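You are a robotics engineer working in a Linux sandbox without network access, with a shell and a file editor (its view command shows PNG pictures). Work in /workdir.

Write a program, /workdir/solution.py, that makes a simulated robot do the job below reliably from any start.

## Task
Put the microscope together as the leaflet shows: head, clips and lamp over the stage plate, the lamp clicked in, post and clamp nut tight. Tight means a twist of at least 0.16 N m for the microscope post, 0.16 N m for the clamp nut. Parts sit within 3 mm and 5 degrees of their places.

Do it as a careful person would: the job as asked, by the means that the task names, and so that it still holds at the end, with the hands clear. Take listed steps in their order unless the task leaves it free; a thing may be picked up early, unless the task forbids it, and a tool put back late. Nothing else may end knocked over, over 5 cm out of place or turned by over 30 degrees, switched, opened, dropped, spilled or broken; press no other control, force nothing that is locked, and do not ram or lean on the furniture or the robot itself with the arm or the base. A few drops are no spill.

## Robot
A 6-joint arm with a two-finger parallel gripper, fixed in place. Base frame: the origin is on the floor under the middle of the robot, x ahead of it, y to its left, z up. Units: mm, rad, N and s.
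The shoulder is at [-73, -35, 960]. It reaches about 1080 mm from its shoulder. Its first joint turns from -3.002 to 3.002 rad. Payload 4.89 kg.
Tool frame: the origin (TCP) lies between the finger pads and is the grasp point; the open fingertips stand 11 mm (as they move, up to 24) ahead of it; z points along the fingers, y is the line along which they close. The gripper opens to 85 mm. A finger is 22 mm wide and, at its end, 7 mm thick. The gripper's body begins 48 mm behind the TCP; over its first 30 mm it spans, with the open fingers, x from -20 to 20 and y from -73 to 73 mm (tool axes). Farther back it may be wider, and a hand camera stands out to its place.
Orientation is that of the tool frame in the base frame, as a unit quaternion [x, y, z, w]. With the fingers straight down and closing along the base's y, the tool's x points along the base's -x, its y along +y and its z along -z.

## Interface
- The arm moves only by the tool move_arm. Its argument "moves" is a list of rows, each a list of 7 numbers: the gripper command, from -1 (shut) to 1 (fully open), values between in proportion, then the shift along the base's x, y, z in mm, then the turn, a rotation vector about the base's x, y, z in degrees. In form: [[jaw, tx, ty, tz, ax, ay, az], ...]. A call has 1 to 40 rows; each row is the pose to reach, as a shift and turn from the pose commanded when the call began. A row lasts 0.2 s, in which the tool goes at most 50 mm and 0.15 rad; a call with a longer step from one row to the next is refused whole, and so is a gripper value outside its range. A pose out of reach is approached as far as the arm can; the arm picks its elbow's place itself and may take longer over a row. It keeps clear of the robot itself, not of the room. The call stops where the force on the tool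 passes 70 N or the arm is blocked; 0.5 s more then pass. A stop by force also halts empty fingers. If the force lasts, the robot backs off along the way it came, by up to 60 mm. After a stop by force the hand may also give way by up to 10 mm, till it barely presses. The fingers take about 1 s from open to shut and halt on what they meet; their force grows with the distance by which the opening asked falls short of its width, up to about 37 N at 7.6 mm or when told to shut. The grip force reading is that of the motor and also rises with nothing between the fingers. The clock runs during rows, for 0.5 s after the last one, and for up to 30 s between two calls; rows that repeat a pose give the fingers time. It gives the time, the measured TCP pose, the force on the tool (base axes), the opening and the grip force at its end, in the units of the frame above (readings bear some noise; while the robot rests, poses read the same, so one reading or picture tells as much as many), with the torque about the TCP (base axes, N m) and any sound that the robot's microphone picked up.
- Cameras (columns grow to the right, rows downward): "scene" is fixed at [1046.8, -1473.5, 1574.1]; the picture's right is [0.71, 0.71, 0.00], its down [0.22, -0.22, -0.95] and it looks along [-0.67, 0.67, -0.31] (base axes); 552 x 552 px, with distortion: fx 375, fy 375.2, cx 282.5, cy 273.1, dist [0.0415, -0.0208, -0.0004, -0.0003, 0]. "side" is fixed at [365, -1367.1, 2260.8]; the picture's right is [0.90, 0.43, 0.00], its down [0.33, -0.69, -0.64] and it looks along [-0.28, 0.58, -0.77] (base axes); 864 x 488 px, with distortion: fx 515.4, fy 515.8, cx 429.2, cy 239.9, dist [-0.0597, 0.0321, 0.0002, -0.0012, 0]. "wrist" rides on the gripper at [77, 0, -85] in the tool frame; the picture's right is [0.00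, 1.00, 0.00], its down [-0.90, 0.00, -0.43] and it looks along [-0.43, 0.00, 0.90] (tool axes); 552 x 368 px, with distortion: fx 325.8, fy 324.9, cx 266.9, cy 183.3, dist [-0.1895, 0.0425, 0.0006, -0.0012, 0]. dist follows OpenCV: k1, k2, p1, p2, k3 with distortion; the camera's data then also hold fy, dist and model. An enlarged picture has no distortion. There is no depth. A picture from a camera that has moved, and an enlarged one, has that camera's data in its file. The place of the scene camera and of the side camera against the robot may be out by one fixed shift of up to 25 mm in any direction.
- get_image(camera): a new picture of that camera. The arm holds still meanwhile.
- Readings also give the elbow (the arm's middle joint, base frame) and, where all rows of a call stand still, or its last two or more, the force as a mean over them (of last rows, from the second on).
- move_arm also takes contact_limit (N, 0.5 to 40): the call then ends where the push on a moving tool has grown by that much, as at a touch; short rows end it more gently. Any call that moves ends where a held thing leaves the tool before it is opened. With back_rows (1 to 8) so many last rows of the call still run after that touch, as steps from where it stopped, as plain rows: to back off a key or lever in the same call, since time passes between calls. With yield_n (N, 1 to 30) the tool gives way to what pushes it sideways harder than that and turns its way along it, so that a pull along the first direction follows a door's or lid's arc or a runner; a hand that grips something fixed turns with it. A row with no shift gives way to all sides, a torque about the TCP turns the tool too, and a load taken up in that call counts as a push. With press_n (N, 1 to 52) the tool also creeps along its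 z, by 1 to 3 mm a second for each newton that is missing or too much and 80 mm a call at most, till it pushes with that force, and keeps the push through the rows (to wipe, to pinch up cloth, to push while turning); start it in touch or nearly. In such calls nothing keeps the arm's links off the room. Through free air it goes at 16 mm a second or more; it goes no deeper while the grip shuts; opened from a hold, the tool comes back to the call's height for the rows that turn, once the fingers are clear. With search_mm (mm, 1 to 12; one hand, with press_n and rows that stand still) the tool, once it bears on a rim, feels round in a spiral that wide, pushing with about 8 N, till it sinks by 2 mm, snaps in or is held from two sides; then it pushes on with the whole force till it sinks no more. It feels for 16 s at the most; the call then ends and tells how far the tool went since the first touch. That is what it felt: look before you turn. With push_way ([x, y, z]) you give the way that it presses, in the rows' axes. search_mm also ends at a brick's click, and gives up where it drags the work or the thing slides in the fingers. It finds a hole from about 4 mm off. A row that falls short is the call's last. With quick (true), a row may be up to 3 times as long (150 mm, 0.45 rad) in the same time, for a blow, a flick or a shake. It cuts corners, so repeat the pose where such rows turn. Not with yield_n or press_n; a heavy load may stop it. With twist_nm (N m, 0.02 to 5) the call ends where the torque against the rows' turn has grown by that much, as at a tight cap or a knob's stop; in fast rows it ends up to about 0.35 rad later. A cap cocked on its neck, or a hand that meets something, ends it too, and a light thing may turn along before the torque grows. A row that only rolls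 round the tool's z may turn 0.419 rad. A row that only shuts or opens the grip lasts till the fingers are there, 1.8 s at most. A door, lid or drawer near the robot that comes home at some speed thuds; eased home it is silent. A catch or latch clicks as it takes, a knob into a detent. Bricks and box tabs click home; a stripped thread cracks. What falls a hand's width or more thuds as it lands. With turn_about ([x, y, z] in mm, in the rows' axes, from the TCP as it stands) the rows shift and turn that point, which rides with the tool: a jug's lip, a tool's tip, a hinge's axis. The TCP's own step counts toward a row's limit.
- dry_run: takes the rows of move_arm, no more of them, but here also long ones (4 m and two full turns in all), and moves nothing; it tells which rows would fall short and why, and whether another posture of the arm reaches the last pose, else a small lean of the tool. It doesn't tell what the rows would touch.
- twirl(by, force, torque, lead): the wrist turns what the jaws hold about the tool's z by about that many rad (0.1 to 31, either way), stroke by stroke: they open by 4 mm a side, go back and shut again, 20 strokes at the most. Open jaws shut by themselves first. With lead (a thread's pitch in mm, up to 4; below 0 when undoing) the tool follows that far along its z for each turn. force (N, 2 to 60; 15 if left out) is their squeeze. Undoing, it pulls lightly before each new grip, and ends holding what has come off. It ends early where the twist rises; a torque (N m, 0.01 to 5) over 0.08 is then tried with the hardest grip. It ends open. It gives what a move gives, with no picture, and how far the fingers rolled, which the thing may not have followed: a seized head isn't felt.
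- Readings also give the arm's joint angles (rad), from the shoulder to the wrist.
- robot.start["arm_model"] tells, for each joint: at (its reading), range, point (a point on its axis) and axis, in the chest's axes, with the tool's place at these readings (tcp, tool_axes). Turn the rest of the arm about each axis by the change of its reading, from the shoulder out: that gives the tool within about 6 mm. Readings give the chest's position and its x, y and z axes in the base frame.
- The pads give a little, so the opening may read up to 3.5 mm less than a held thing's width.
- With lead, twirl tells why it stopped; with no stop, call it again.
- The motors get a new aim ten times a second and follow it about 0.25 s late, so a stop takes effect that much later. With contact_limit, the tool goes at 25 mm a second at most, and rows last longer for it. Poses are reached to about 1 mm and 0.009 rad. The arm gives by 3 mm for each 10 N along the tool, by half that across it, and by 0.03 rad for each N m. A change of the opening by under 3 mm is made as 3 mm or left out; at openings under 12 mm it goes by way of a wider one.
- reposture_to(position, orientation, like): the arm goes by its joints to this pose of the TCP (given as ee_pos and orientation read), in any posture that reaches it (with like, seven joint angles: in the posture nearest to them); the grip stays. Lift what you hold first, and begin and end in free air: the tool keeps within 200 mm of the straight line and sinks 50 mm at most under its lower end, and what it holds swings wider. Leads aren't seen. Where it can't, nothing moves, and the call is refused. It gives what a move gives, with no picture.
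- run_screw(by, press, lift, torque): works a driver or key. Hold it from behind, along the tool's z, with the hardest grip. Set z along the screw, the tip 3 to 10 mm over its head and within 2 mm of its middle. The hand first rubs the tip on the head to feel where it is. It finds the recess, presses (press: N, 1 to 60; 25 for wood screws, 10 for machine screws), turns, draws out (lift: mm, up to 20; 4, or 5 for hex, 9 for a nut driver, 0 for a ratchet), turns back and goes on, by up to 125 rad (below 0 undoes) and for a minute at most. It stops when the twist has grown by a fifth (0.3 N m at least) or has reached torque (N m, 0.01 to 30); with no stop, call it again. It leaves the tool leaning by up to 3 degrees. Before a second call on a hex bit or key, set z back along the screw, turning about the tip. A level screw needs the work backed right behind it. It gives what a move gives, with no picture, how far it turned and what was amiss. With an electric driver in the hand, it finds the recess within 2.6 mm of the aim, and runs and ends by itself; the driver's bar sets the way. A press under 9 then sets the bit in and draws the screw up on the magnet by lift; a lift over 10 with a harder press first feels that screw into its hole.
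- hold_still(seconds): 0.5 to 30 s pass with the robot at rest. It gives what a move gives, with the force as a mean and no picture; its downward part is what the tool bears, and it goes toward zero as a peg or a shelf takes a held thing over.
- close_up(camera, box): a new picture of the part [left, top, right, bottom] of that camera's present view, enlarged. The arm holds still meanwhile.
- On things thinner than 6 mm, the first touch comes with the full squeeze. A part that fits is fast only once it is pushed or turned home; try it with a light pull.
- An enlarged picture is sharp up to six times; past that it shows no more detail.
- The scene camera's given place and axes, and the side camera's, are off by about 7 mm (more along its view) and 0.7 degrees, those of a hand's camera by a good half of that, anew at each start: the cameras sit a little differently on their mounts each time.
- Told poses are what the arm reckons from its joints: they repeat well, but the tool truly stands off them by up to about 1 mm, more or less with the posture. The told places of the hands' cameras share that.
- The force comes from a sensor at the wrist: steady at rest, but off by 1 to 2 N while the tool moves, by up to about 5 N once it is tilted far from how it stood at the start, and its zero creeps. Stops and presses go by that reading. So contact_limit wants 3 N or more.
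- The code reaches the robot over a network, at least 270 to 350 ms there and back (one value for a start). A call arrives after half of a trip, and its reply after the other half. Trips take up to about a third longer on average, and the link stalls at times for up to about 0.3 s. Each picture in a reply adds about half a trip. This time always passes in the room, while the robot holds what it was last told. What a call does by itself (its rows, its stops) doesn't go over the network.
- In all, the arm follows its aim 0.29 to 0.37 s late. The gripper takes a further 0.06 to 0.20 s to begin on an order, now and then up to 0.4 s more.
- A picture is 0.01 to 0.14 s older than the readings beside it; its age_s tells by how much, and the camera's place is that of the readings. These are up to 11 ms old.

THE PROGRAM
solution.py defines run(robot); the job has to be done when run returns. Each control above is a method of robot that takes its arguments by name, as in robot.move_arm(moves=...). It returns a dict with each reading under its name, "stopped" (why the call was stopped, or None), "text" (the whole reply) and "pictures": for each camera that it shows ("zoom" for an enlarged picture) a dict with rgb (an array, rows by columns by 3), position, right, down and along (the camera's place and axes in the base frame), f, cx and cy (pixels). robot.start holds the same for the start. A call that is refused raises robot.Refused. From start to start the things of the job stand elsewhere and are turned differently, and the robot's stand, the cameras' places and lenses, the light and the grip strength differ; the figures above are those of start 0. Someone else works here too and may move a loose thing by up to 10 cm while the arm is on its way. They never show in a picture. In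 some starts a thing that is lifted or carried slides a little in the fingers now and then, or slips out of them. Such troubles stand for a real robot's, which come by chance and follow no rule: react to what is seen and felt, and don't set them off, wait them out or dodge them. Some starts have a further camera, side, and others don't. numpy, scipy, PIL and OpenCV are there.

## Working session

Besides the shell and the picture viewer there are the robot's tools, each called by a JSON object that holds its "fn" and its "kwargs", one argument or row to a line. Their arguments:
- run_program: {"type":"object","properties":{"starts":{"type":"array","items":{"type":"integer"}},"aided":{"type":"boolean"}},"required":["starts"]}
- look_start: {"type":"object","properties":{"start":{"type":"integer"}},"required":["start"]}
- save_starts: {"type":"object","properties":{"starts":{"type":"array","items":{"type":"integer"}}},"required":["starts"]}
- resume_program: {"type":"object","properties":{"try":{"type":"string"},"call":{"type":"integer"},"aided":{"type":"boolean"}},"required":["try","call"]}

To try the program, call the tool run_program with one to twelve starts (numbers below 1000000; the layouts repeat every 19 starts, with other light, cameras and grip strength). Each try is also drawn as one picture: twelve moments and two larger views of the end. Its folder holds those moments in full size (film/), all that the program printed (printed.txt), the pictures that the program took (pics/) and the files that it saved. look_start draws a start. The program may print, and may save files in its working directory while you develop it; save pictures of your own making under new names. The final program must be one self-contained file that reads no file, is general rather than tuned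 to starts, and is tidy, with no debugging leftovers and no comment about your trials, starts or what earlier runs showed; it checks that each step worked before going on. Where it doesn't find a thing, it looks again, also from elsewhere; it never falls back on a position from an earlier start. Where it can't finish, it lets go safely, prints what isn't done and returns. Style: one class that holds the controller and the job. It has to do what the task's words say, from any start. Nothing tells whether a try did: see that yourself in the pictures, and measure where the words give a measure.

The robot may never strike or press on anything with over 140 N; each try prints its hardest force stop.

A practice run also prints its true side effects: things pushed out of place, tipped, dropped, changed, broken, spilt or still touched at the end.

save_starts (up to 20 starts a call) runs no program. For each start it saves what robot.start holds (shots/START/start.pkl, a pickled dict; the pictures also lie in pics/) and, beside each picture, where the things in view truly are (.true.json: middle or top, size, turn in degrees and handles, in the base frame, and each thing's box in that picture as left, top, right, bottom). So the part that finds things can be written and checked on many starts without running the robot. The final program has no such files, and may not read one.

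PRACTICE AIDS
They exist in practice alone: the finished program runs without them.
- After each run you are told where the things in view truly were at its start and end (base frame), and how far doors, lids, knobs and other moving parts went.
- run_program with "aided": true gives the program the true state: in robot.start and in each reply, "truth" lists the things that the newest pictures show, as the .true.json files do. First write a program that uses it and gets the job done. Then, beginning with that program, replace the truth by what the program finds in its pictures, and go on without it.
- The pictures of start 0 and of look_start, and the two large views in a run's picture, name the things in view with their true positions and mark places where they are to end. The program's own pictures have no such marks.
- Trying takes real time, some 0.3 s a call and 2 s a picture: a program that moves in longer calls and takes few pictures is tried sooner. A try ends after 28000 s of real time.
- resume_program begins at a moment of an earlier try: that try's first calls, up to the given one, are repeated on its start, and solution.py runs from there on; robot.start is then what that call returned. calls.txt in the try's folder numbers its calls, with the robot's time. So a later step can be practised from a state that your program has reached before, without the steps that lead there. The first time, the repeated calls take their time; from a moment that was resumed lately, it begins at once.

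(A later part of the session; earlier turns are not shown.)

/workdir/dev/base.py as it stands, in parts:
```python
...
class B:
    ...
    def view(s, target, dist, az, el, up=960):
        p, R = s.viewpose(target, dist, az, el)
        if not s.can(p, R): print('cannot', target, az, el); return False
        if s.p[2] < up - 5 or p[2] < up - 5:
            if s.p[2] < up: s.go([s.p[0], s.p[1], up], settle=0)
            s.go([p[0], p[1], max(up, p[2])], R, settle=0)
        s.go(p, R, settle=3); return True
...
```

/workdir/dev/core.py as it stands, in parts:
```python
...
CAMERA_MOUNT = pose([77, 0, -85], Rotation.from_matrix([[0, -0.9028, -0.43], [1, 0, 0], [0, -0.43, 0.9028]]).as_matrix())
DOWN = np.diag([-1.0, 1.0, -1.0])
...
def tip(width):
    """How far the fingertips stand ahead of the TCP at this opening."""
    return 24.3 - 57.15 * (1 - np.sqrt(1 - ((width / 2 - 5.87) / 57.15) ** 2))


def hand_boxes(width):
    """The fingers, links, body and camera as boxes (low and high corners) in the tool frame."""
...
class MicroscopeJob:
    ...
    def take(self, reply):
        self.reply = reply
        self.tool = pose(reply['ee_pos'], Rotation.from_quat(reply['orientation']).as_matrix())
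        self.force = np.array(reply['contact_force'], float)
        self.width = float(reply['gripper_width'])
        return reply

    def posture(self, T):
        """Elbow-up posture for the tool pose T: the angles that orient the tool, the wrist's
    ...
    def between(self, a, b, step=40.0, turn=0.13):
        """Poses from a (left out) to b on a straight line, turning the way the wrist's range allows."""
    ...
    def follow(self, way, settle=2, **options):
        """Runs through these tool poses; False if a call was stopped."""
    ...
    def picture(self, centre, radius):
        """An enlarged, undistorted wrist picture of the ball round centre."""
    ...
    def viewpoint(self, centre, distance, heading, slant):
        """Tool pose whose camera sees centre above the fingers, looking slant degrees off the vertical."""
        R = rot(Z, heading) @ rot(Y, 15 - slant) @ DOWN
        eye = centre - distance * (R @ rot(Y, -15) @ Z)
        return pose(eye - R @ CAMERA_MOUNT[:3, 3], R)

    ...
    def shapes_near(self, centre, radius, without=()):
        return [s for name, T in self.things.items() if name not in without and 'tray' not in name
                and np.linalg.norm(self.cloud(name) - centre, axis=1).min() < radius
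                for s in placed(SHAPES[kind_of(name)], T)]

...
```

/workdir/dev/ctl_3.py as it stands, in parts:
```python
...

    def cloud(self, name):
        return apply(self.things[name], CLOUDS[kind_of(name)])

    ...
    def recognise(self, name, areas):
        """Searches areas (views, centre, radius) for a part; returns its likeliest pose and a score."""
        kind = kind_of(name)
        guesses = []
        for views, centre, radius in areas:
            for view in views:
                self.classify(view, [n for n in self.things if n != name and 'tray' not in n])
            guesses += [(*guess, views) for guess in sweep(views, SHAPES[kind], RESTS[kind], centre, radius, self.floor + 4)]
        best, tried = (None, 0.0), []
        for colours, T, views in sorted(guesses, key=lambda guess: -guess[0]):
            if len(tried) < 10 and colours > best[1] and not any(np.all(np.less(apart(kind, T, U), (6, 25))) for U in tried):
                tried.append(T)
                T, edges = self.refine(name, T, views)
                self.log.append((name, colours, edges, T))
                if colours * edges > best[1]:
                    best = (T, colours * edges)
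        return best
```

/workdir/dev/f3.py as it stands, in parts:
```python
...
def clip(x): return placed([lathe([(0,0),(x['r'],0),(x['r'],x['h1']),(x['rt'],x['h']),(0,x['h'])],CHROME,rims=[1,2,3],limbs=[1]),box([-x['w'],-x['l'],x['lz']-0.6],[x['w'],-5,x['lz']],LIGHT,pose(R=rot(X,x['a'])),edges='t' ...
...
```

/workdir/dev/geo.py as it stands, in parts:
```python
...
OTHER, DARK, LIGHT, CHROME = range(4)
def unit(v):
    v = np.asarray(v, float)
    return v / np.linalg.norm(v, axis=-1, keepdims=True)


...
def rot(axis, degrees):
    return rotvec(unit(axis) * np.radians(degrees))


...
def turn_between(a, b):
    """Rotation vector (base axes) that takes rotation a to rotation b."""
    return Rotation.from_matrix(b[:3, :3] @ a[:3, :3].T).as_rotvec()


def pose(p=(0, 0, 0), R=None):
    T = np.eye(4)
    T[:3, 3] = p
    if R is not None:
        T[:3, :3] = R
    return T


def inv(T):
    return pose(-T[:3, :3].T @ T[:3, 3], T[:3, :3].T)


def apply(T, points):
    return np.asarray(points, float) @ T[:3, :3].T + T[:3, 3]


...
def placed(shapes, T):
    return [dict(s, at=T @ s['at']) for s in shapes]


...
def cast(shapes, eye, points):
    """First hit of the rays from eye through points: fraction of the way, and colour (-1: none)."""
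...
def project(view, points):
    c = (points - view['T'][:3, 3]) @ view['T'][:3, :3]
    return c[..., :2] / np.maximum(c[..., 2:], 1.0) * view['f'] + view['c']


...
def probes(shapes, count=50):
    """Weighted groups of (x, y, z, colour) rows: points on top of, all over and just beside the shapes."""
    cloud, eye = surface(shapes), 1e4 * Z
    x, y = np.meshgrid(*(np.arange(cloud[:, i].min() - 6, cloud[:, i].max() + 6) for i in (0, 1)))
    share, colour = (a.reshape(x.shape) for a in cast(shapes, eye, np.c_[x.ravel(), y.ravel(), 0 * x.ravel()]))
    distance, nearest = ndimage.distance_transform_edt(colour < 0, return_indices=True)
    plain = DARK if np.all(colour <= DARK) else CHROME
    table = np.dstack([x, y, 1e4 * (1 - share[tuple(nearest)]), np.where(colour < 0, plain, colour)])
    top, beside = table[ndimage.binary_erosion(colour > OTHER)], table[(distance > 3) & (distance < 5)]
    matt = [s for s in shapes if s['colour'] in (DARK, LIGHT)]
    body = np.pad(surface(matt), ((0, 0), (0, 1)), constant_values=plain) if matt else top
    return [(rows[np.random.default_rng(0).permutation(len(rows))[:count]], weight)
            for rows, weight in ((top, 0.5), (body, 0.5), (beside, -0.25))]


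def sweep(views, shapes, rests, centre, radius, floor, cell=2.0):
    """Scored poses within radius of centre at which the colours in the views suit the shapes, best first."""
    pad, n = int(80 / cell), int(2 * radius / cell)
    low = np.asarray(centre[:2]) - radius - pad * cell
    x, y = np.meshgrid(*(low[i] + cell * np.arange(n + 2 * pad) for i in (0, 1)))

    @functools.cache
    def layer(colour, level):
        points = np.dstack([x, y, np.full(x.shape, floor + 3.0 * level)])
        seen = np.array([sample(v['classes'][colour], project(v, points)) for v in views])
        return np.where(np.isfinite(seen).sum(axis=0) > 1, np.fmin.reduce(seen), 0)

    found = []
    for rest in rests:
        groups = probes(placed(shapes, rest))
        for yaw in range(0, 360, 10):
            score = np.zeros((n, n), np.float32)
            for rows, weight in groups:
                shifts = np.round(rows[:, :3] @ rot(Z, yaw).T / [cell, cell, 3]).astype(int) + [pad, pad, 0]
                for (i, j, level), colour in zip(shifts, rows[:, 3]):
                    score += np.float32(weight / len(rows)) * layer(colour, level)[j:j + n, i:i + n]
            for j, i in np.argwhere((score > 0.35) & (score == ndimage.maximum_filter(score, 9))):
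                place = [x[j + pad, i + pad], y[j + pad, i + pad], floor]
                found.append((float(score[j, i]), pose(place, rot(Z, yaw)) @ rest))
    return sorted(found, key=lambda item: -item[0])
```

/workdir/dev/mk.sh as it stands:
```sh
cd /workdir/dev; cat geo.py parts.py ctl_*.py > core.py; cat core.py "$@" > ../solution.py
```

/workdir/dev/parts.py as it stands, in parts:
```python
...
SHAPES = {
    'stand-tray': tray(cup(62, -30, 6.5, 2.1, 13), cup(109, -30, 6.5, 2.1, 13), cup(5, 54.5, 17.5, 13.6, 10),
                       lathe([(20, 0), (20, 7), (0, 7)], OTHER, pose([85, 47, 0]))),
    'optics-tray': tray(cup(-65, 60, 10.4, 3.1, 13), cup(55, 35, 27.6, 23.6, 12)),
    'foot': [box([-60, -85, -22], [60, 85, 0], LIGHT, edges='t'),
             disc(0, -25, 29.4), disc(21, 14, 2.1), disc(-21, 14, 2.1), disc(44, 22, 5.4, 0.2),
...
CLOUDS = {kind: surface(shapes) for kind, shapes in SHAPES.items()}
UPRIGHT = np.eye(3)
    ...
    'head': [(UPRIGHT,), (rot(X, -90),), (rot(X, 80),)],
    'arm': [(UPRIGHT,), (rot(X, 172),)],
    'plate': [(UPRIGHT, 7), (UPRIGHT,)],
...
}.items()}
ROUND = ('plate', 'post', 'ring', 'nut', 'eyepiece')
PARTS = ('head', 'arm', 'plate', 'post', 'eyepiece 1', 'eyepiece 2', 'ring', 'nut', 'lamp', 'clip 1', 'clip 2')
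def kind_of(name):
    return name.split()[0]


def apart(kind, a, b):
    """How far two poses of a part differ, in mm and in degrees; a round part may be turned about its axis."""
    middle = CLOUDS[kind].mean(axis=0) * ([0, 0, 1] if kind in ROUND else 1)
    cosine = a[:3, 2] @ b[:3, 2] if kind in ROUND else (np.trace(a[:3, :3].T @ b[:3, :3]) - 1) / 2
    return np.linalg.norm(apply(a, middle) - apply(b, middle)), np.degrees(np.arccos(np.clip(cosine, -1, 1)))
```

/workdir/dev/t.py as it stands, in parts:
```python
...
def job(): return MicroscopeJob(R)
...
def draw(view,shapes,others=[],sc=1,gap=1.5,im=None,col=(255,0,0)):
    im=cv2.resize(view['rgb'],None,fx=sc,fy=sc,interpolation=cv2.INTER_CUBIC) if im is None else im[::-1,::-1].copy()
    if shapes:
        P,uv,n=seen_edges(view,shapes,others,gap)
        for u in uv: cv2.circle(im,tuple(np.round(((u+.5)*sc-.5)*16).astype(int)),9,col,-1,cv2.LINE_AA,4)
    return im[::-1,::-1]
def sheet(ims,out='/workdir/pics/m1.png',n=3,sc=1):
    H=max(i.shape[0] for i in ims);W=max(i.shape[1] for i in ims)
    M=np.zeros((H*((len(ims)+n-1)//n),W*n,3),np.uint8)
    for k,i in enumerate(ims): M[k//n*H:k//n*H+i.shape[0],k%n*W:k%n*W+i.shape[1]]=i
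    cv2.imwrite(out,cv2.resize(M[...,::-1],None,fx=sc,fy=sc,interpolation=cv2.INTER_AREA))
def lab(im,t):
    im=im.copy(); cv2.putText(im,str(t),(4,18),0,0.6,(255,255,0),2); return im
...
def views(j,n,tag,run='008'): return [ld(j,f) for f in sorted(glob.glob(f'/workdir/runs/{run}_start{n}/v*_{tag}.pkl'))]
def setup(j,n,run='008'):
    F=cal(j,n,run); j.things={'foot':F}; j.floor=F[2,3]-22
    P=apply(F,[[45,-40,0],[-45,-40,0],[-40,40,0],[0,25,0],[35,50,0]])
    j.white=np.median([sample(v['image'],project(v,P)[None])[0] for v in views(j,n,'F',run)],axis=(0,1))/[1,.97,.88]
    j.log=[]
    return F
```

View /workdir/pics/m1.png

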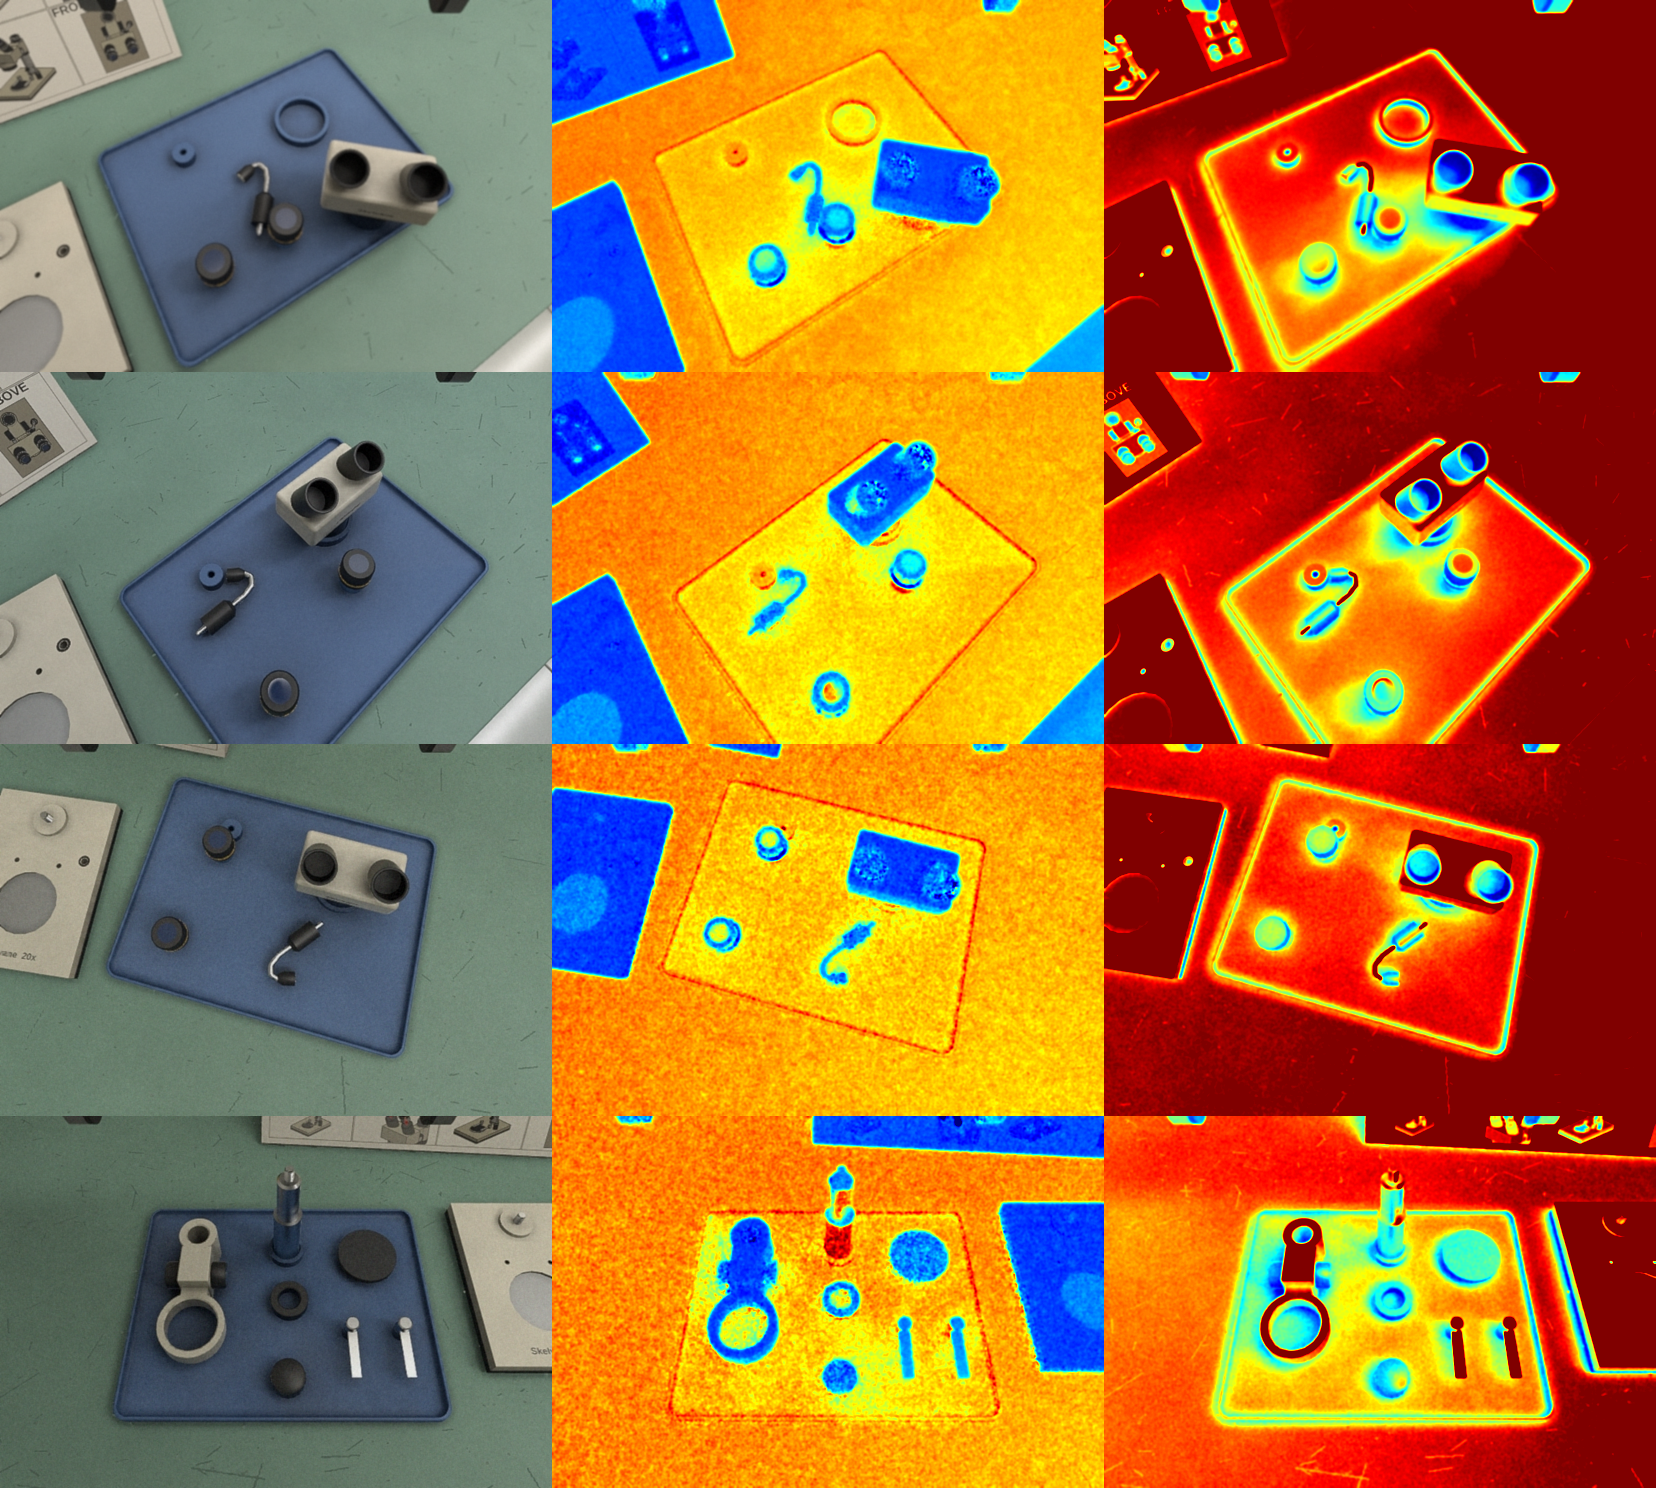

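```bash
cd /workdir/dev; python3 - <<'E'
s=open('geo.py').read()
s=s.replace("constant_values=plain) if matt","constant_values=OTHER) if matt")
s=s.replace("    for rest in rests:\n        groups","    for k, rest in enumerate(rests):\n        groups")
s=s.replace("found.append((float(score[j, i]), pose","found.append((float(score[j, i]) * (0.9 if k else 1.0), pose")
s=s.replace("(beside, -0.25)","(beside, -0.3)")
open('geo.py','w').write(s)
s=open('ctl_3.py').read()
a=s.index("        tint = "); b=s.index("    def cloud")
s=s[:a]+'''        plain = np.clip((0.125 - (image[..., 1] - image[..., 0]) / (level + 0.05)) / 0.06, 0, 1)
        light = np.clip((level - 0.36) / 0.12, 0, 1)
        px = view['f'] / (view['T'][2, 3] - self.floor)
        covered = np.zeros(level.shape, bool)
        for name in known:
            u, v = np.round(project(view, self.cloud(name))).astype(int).T
            inside = (u >= 0) & (u < level.shape[1]) & (v >= 0) & (v < level.shape[0])
            covered[v[inside], u[inside]] = True
        covered = ndimage.binary_dilation(covered, iterations=int(2 * px) + 1)
        covered[[0, -1]] = covered[:, [0, -1]] = True
        maps = {OTHER: ndimage.grey_closing(plain, int(20 * px)), CHROME: plain,
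                DARK: plain * (1 - light), LIGHT: plain * light}
        view['classes'] = {colour: np.where(covered, np.nan, ndimage.maximum_filter(value, 3)).astype(np.float32)
                           for colour, value in maps.items()}

'''+s[b:]
s=s.replace("centre, radius, self.floor + 4)]","centre, radius, self.floor + 4)\n                        if apply(inv(self.things['foot']), guess[1][:3, 3])[1] < 150]")
open('ctl_3.py','w').write(s)
E
cat > a8.py <<'E'
from t import *
import sys
j=job(); ims=[]
for n in map(int,sys.argv[1:]):
    F=setup(j,n)
    areas=[(views(j,n,'L'),apply(F,[-245,-10,0]),170),(views(j,n,'R'),apply(F,[235,0,0]),170)]
    out=[]; t0=time.time()
    for name in PARTS:
        j.log=[]
        T,s=j.recognise(name,areas)
        if T is None: out.append(name+' none'); continue
        j.things[name]=T
        rival=max([c*e for _,c,e,U in j.log if not np.all(np.less(apart(kind_of(name),T,U),(4,20)))]+[0])
        out.append('%s %.2f/%.2f z%.0f t%.0f'%(name[:4],s,rival,T[2,3],np.degrees(np.arccos(T[2,2]))))
    print(n,' | '.join(out),'%.0fs'%(time.time()-t0))
    pickle.dump(j.things,open(f'things{n}.pkl','wb'))
    sh=[s for k,T in j.things.items() for s in placed(SHAPES[kind_of(k)],T)]
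    ims+=[lab(draw(a[0][0],sh,gap=3),n) for a in areas]
sheet(ims,n=2 if len(ims)<5 else 4,sc=0.85)
E
sh mk.sh; python3 a8.py 0 1 3 5 6 7 9 11 15 16
```

```text
0 head 0.37/0.26 z743 t0 | arm 0.52/0.33 z785 t177 | plat 0.79/0.00 z753 t0 | post 0.61/0.07 z744 t0 | eyep 0.67/0.60 z746 t0 | eyep 0.60/0.32 z745 t0 | ring 0.69/0.00 z746 t0 | nut 0.69/0.55 z746 t0 | lamp 0.54/0.20 z754 t89 | clip 0.80/0.76 z759 t2 | clip 0.76/0.59 z758 t3 11s
1 head 0.42/0.24 z742 t0 | arm 0.64/0.55 z742 t0 | plat 0.69/0.00 z749 t0 | post 0.67/0.13 z742 t0 | eyep 0.72/0.00 z743 t0 | eyep 0.53/0.27 z744 t0 | ring 0.74/0.00 z743 t0 | nut 0.78/0.00 z742 t0 | lamp 0.58/0.00 z752 t89 | clip 0.79/0.69 z756 t2 | clip 0.69/0.53 z753 t16 12s
3 head 0.46/0.27 z745 t0 | arm 0.63/0.58 z743 t0 | plat 0.74/0.00 z750 t0 | post 0.68/0.10 z743 t0 | eyep 0.72/0.62 z744 t0 | eyep 0.62/0.16 z744 t0 | ring 0.77/0.00 z744 t0 | nut 0.74/0.25 z743 t0 | lamp 0.57/0.00 z752 t86 | clip 0.85/0.74 z757 t2 | clip 0.74/0.53 z753 t8 11s
5 head 0.42/0.39 z743 t0 | arm 0.60/0.55 z743 t0 | plat 0.81/0.00 z751 t0 | post 0.68/0.21 z743 t0 | eyep 0.77/0.67 z743 t0 | eyep 0.67/0.00 z743 t0 | ring 0.74/0.00 z744 t0 | nut 0.75/0.34 z744 t0 | lamp 0.61/0.00 z752 t90 | clip 0.81/0.71 z757 t1 | clip 0.71/0.42 z753 t8 13s
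6 head 0.43/0.27 z743 t0 | arm 0.57/0.54 z744 t0 | plat 0.75/0.00 z752 t0 | post 0.51/0.20 z745 t0 | eyep 0.73/0.67 z745 t0 | eyep 0.67/0.00 z745 t0 | ring 0.72/0.00 z746 t0 | nut 0.72/0.54 z746 t0 | lamp 0.51/0.26 z752 t88 | clip 0.81/0.74 z758 t3 | clip 0.74/0.56 z758 t5 12s
7 head 0.56/0.22 z742 t0 | arm 0.58/0.45 z742 t0 | plat 0.74/0.00 z748 t0 | post 0.72/0.23 z742 t0 | eyep 0.76/0.71 z744 t0 | eyep 0.71/0.00 z744 t0 | ring 0.82/0.00 z742 t0 | nut 0.75/0.31 z742 t0 | lamp 0.47/0.25 z756 t96 | clip 0.80/0.77 z756 t1 | clip 0.77/0.59 z756 t0 12s
9 head 0.42/0.24 z743 t0 | arm 0.46/0.38 z777 t180 | plat 0.80/0.00 z751 t0 | post 0.63/0.17 z743 t0 | eyep 0.77/0.74 z744 t0 | eyep 0.74/0.00 z744 t0 | ring 0.74/0.00 z744 t0 | nut 0.74/0.46 z743 t0 | lamp 0.54/0.28 z753 t90 | clip 0.75/0.73 z757 t2 | clip 0.73/0.55 z758 t1 12s
11 head 0.36/0.22 z743 t0 | arm 0.61/0.43 z744 t0 | plat 0.81/0.00 z753 t0 | post 0.65/0.09 z744 t0 | eyep 0.71/0.26 z744 t0 | eyep 0.60/0.26 z746 t0 | ring 0.77/0.00 z746 t0 | nut 0.73/0.51 z745 t0 | lamp 0.62/0.00 z752 t89 | clip 0.78/0.73 z758 t2 | clip 0.73/0.67 z757 t170 11s
15 head 0.47/0.26 z744 t0 | arm 0.64/0.55 z743 t0 | plat 0.82/0.00 z751 t0 | post 0.72/0.09 z743 t0 | eyep 0.81/0.77 z744 t0 | eyep 0.77/0.00 z743 t0 | ring 0.79/0.00 z744 t0 | nut 0.72/0.60 z744 t0 | lamp 0.45/0.31 z753 t86 | clip 0.80/0.77 z757 t2 | clip 0.78/0.66 z756 t171 12s
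16 head 0.41/0.21 z742 t0 | arm 0.58/0.54 z744 t0 | plat 0.74/0.00 z752 t0 | post 0.56/0.37 z744 t0 | eyep 0.70/0.54 z744 t0 | eyep 0.54/0.25 z745 t0 | ring 0.73/0.00 z746 t0 | nut 0.63/0.48 z745 t0 | lamp 0.61/0.24 z753 t87 | clip 0.83/0.82 z758 t2 | clip 0.82/0.55 z758 t2 13s
```

View /workdir/pics/m1.png

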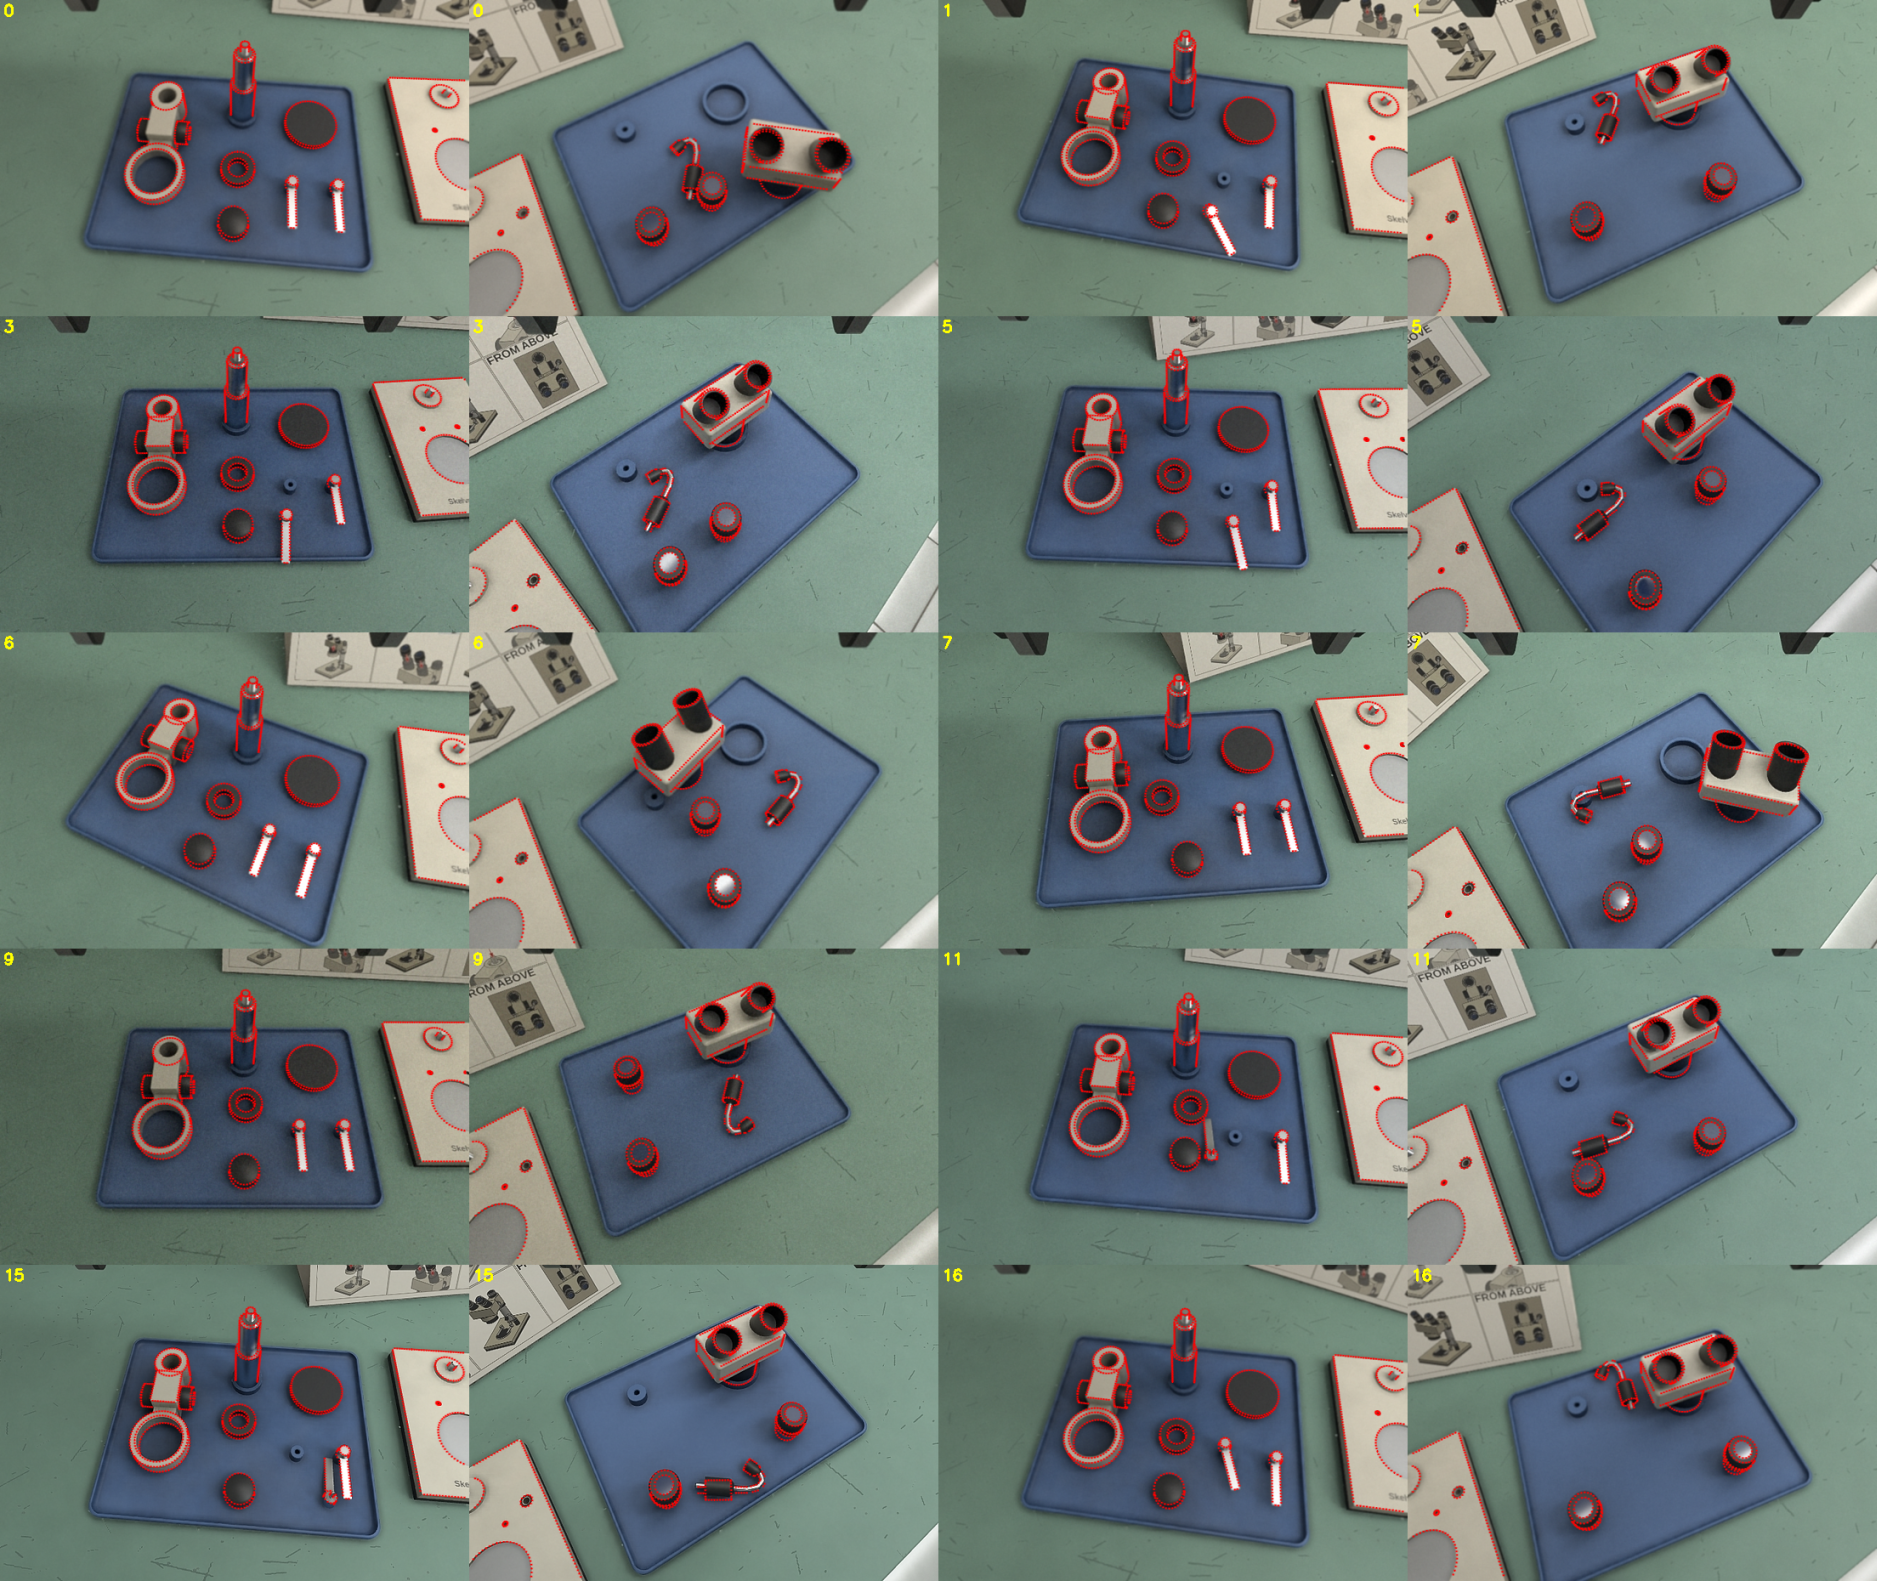

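```bash
cd /workdir/dev; python3 - <<'E'
s=open('parts.py').read()
s=s.replace("'arm': [(UPRIGHT,), (rot(X, 172),)],","'arm': [(UPRIGHT,)],")
s=s.replace("ROUND = (",'''# Where a part may be gripped: from and to which height on its axis, how wide it is there, and the
# directions of the closing line (degrees about that axis, from the part's y).
GRIPS = {
    'plate': [(0.5, 7, 58, [0])],
    'clip': [(0, 12, 12, [90, 270]), (4, 12, 12, [0, 180])],
    'lamp': [(0, 24.8, 18, [90, 270, 6, -6, 174, 186]), (28, 43, 5.4, [6, -6, 174, 186])],
    'post': [(85, 118, 20, [0]), (35, 70, 26, [0])],
    'ring': [(0.5, 11.5, 36, [0])],
    'arm': [(12, 40, 36, [90, 270])],
    'nut': [(1, 15, 30, [0])],
    'head': [(44, 71, 44, [0, 180])],
    'eyepiece': [(22, 42, 28.6, [0])],
}
ROUND = (''')
s+='''

def spins(kind, T):
    """The poses that a part at T can't be told from; for a round part, the first has its y level."""
    if kind not in ROUND:
        return [T]
    start = np.degrees(np.arctan2(T[2, 1], T[2, 0]))
    return [T @ pose(R=rot(Z, start + turn)) for turn in range(0, 360, 20)]
'''
open('parts.py','w').write(s)
s=open('geo.py').read()
s=s.replace("for yaw in range(0, 360, 10):","for yaw in range(0, 360, 6):")
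open('geo.py','w').write(s)
E
cat > ctl_4.py <<'E'

    # ---------------------------------------------------------------- keeping clear

    def obstacles(self, *without):
        return np.vstack([self.cloud(name) for name in self.things if name not in without and name != self.held])

    def elbow_room(self, T, boxes):
        """The least of the reach to spare and the gaps of hand and wrist to the leaflet's place, in mm."""
        _, joints, spare = self.posture(T)
        corners = apply(T, corners_of(boxes))
        x, y, z = apply(inv(self.things['foot']), np.vstack([corners, joints])).T
        radius = np.r_[np.zeros(len(corners)), [65] * len(joints)]
        leaflet = np.max([0.9 * (160 + 0.5 * z - y), z - 270, np.abs(x) - 330], axis=0) - radius
        return min(spare + 10, leaflet.min(), z[-len(joints):].min() - 130)

    def clearance(self, T, cloud):
        """The gap in mm between the hand at T, with what it holds, and everything else."""
        boxes = hand_boxes(self.width)
        if self.held:
            load = apply(self.grasp, CLOUDS[kind_of(self.held)])
            boxes = np.vstack([boxes, [[load.min(axis=0), load.max(axis=0)]]])
        p = apply(inv(T), cloud)
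        p = p[np.all((p > boxes[:, 0].min(axis=0) - 30) & (p < boxes[:, 1].max(axis=0) + 30), axis=1)]
        gaps = np.linalg.norm(np.clip(p, boxes[:, :1], boxes[:, 1:]) - p, axis=2)
        return min(gaps.min(initial=30), apply(T, corners_of(boxes))[:, 2].min() - self.floor - 4,
                   self.elbow_room(T, boxes))

    def raised(self, T, height):
        """T brought up to this height, and in toward the shoulder as far as the reach asks."""
        T = pose([*T[:2, 3], max(height, T[2, 3])], T[:3, :3])
        inward = unit((self.shoulder - T[:3, 3]) * [1, 1, 0])
        for _ in range(30):
            if self.posture(T)[2] > 3:
                break
            T = pose(5 * inward) @ T
        return T

    def travel(self, goal):
        """Goes to goal, up and over whatever stands in the way."""
        cloud = self.obstacles()[::3]
        best = (-np.inf, None)
        for rise in (None, 0, 25, 50, 80, 110, 150, 200):
            stops = [self.tool, goal]
            if rise is not None:
                stops[1:1] = [self.raised(T, max(self.tool[2, 3], goal[2, 3]) + rise) for T in stops]
            middle = stops[len(stops) // 2 - 1:][:2]
            gap = min(self.clearance(T, cloud) for T in middle[:1] + self.between(*middle, 20))
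            if gap > best[0]:
                best = (gap, stops)
            if gap >= 12:
                break
        gap, stops = best
        if gap < 3:
            raise Trouble('there is no free way for the hand')
        step = 30 if self.held else 45
        if not self.follow([T for a, b in zip(stops, stops[1:]) for T in self.between(a, b, step) + [b]], settle=1):
            raise Trouble('the arm was stopped on its way')

    def look(self, points, count=2, distance=230, without=()):
        """Views of these points from count well spread places that the hand can take."""
        centre = (points.min(axis=0) + points.max(axis=0)) / 2
        radius = np.linalg.norm(points - centre, axis=1).max() + 8
        bearing = np.degrees(np.arctan2(*(centre - self.shoulder)[1::-1]))
        cloud, blockers = self.obstacles()[::3], self.shapes_near(centre, 160, without)
        points = points[::1 + len(points) // 150]
        places = []
        for turn, slant, farther in itertools.product(range(-120, 121, 30), (8, 24, 38, 52), (0, 70)):
            T = self.viewpoint(centre, distance + farther, bearing + turn, slant)
            if self.clearance(T, cloud) > 14:
                eye = apply(T, CAMERA_MOUNT[:3, 3])
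                seen = np.mean(cast(blockers, eye, points)[0] > 0.99)
                places.append((T, unit(eye - centre), seen - abs(slant - 24) / 150 - abs(turn) / 900 - farther / 300))
        if not places:
            raise Trouble('there is no place to look from')
        chosen = []
        for _ in range(count):
            chosen.append(max(places, key=lambda place: place[2] + min(
                [0.8] + [np.arccos(min(1, place[1] @ other[1])) + 0.1 * np.linalg.norm(turn_between(place[0], other[0]))
                         for other in chosen])))
        way = sorted((place[0] for place in chosen), key=lambda T: self.posture(T)[0][3])
        roll = self.posture(self.tool)[0][3]
        if abs(self.posture(way[-1])[0][3] - roll) < abs(self.posture(way[0])[0][3] - roll):
            way.reverse()
        views = []
        for T in way:
            self.travel(T)
            views.append(self.picture(centre, radius))
        return views

    # ---------------------------------------------------------------- choosing a grip

    @staticmethod
    def grips(kind, T):
        """Ways to grip a part: the tool's pose in its frame with the fingertips on its axis, and the strip gripped."""
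        level = np.degrees(np.arctan2(T[2, 1], T[2, 0]))
        found = []
        for low, high, width, turns in GRIPS[kind]:
            if kind == 'lamp' and abs(T[2, 2]) < 0.7:
                turns = turns + [level, level + 180]
            for turn, lean, share in itertools.product(turns, np.arange(-180, 180, 7.5), (0.15, 0.4, 0.65)):
                R = rot(Z, turn) @ rot(Y, lean) @ DOWN
                G = pose([0, 0, low + share * (high - low)], R) @ pose([0, 0, -tip(width)])
                found.append(dict(G=G, width=width, lean=lean, strip=apply(inv(G), np.linspace(low * Z, high * Z, 25)),
                                  length=high - low))
        return found

    def room(self, T, width, play, cloud, lift):
        """How far the hand at T can go on along its z, opened by play a side and as far from all beside it."""
        boxes = hand_boxes(width)
        low, high = boxes[:, 0, :2] - play * 0.7, boxes[:, 1, :2] + play * 0.7
        low[:3, 1], high[4:7, 1] = width / 2 + 0.5, -width / 2 - 0.5
        high[:4, 1] += play
        low[4:8, 1] -= play
        p = apply(inv(T), cloud)
        inside = np.all((p[:, :2] > low[:, None]) & (p[:, :2] < high[:, None]), axis=2)
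        ahead = np.where(inside, p[:, 2] - boxes[:, 1, 2:], np.inf).min()
        lowest = apply(T, corners_of(hand_boxes(width + 2 * play)) + (tip(width) - tip(width + 2 * play)) * Z)[:, 2].min()
        return min(ahead, (lowest - self.floor - 4) / -T[2, 2]) - 1.3 / -T[2, 2]
E
cat >> geo.py <<'E'


def corners_of(boxes):
    """All corners of boxes given by their low and high ones."""
    return boxes[:, np.array(list(np.ndindex(2, 2, 2))), np.arange(3)].reshape(-1, 3)
E
python3 - <<'E'
import pickle,numpy as np
s=pickle.load(open('/workdir/shots/0/start.pkl','rb'))
print(s['text'][:1500]); print([k for k in s])
E
cat ../runs/008_start0/calls.txt | head -12
```

```text
time_s: 0.0
ee_pos: [-224.9, 552.2, 1063.6]
orientation: [0.0, 1.0, 0.0, 0.0]
contact_force: [0.0, 0.0, 0.0]
wrist_torque: [0.0, 0.0, 0.0]
gripper_width: 85.1
grasp_force: 0.1
joint angles: [1.829, 0.286, 0.0, 1.443, 1.73, 1.571, 1.831]
elbow: [22.8, 113.9, 1368.1]
chest position: [0.1, 0.1, 960.0]
chest axes: [[1.0, 0.0, 0.0], [0.0, 1.0, 0.0], [0.0, 0.0, 1.0]]
['stopped', 'text', 'time_s', 'ee_pos', 'orientation', 'contact_force', 'wrist_torque', 'gripper_width', 'grasp_force', 'joint angles', 'elbow', 'chest position', 'chest axes', 'pictures', 'arm_model']
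1 4.2 s move_arm
2 4.5 s close_up
3 7.5 s move_arm
4 7.8 s close_up
5 8.3 s close_up
6 11.6 s move_arm
7 11.9 s close_up
8 16.2 s move_arm
9 16.5 s close_up
10 19.6 s move_arm
11 19.8 s close_up
12 23.7 s move_arm
```

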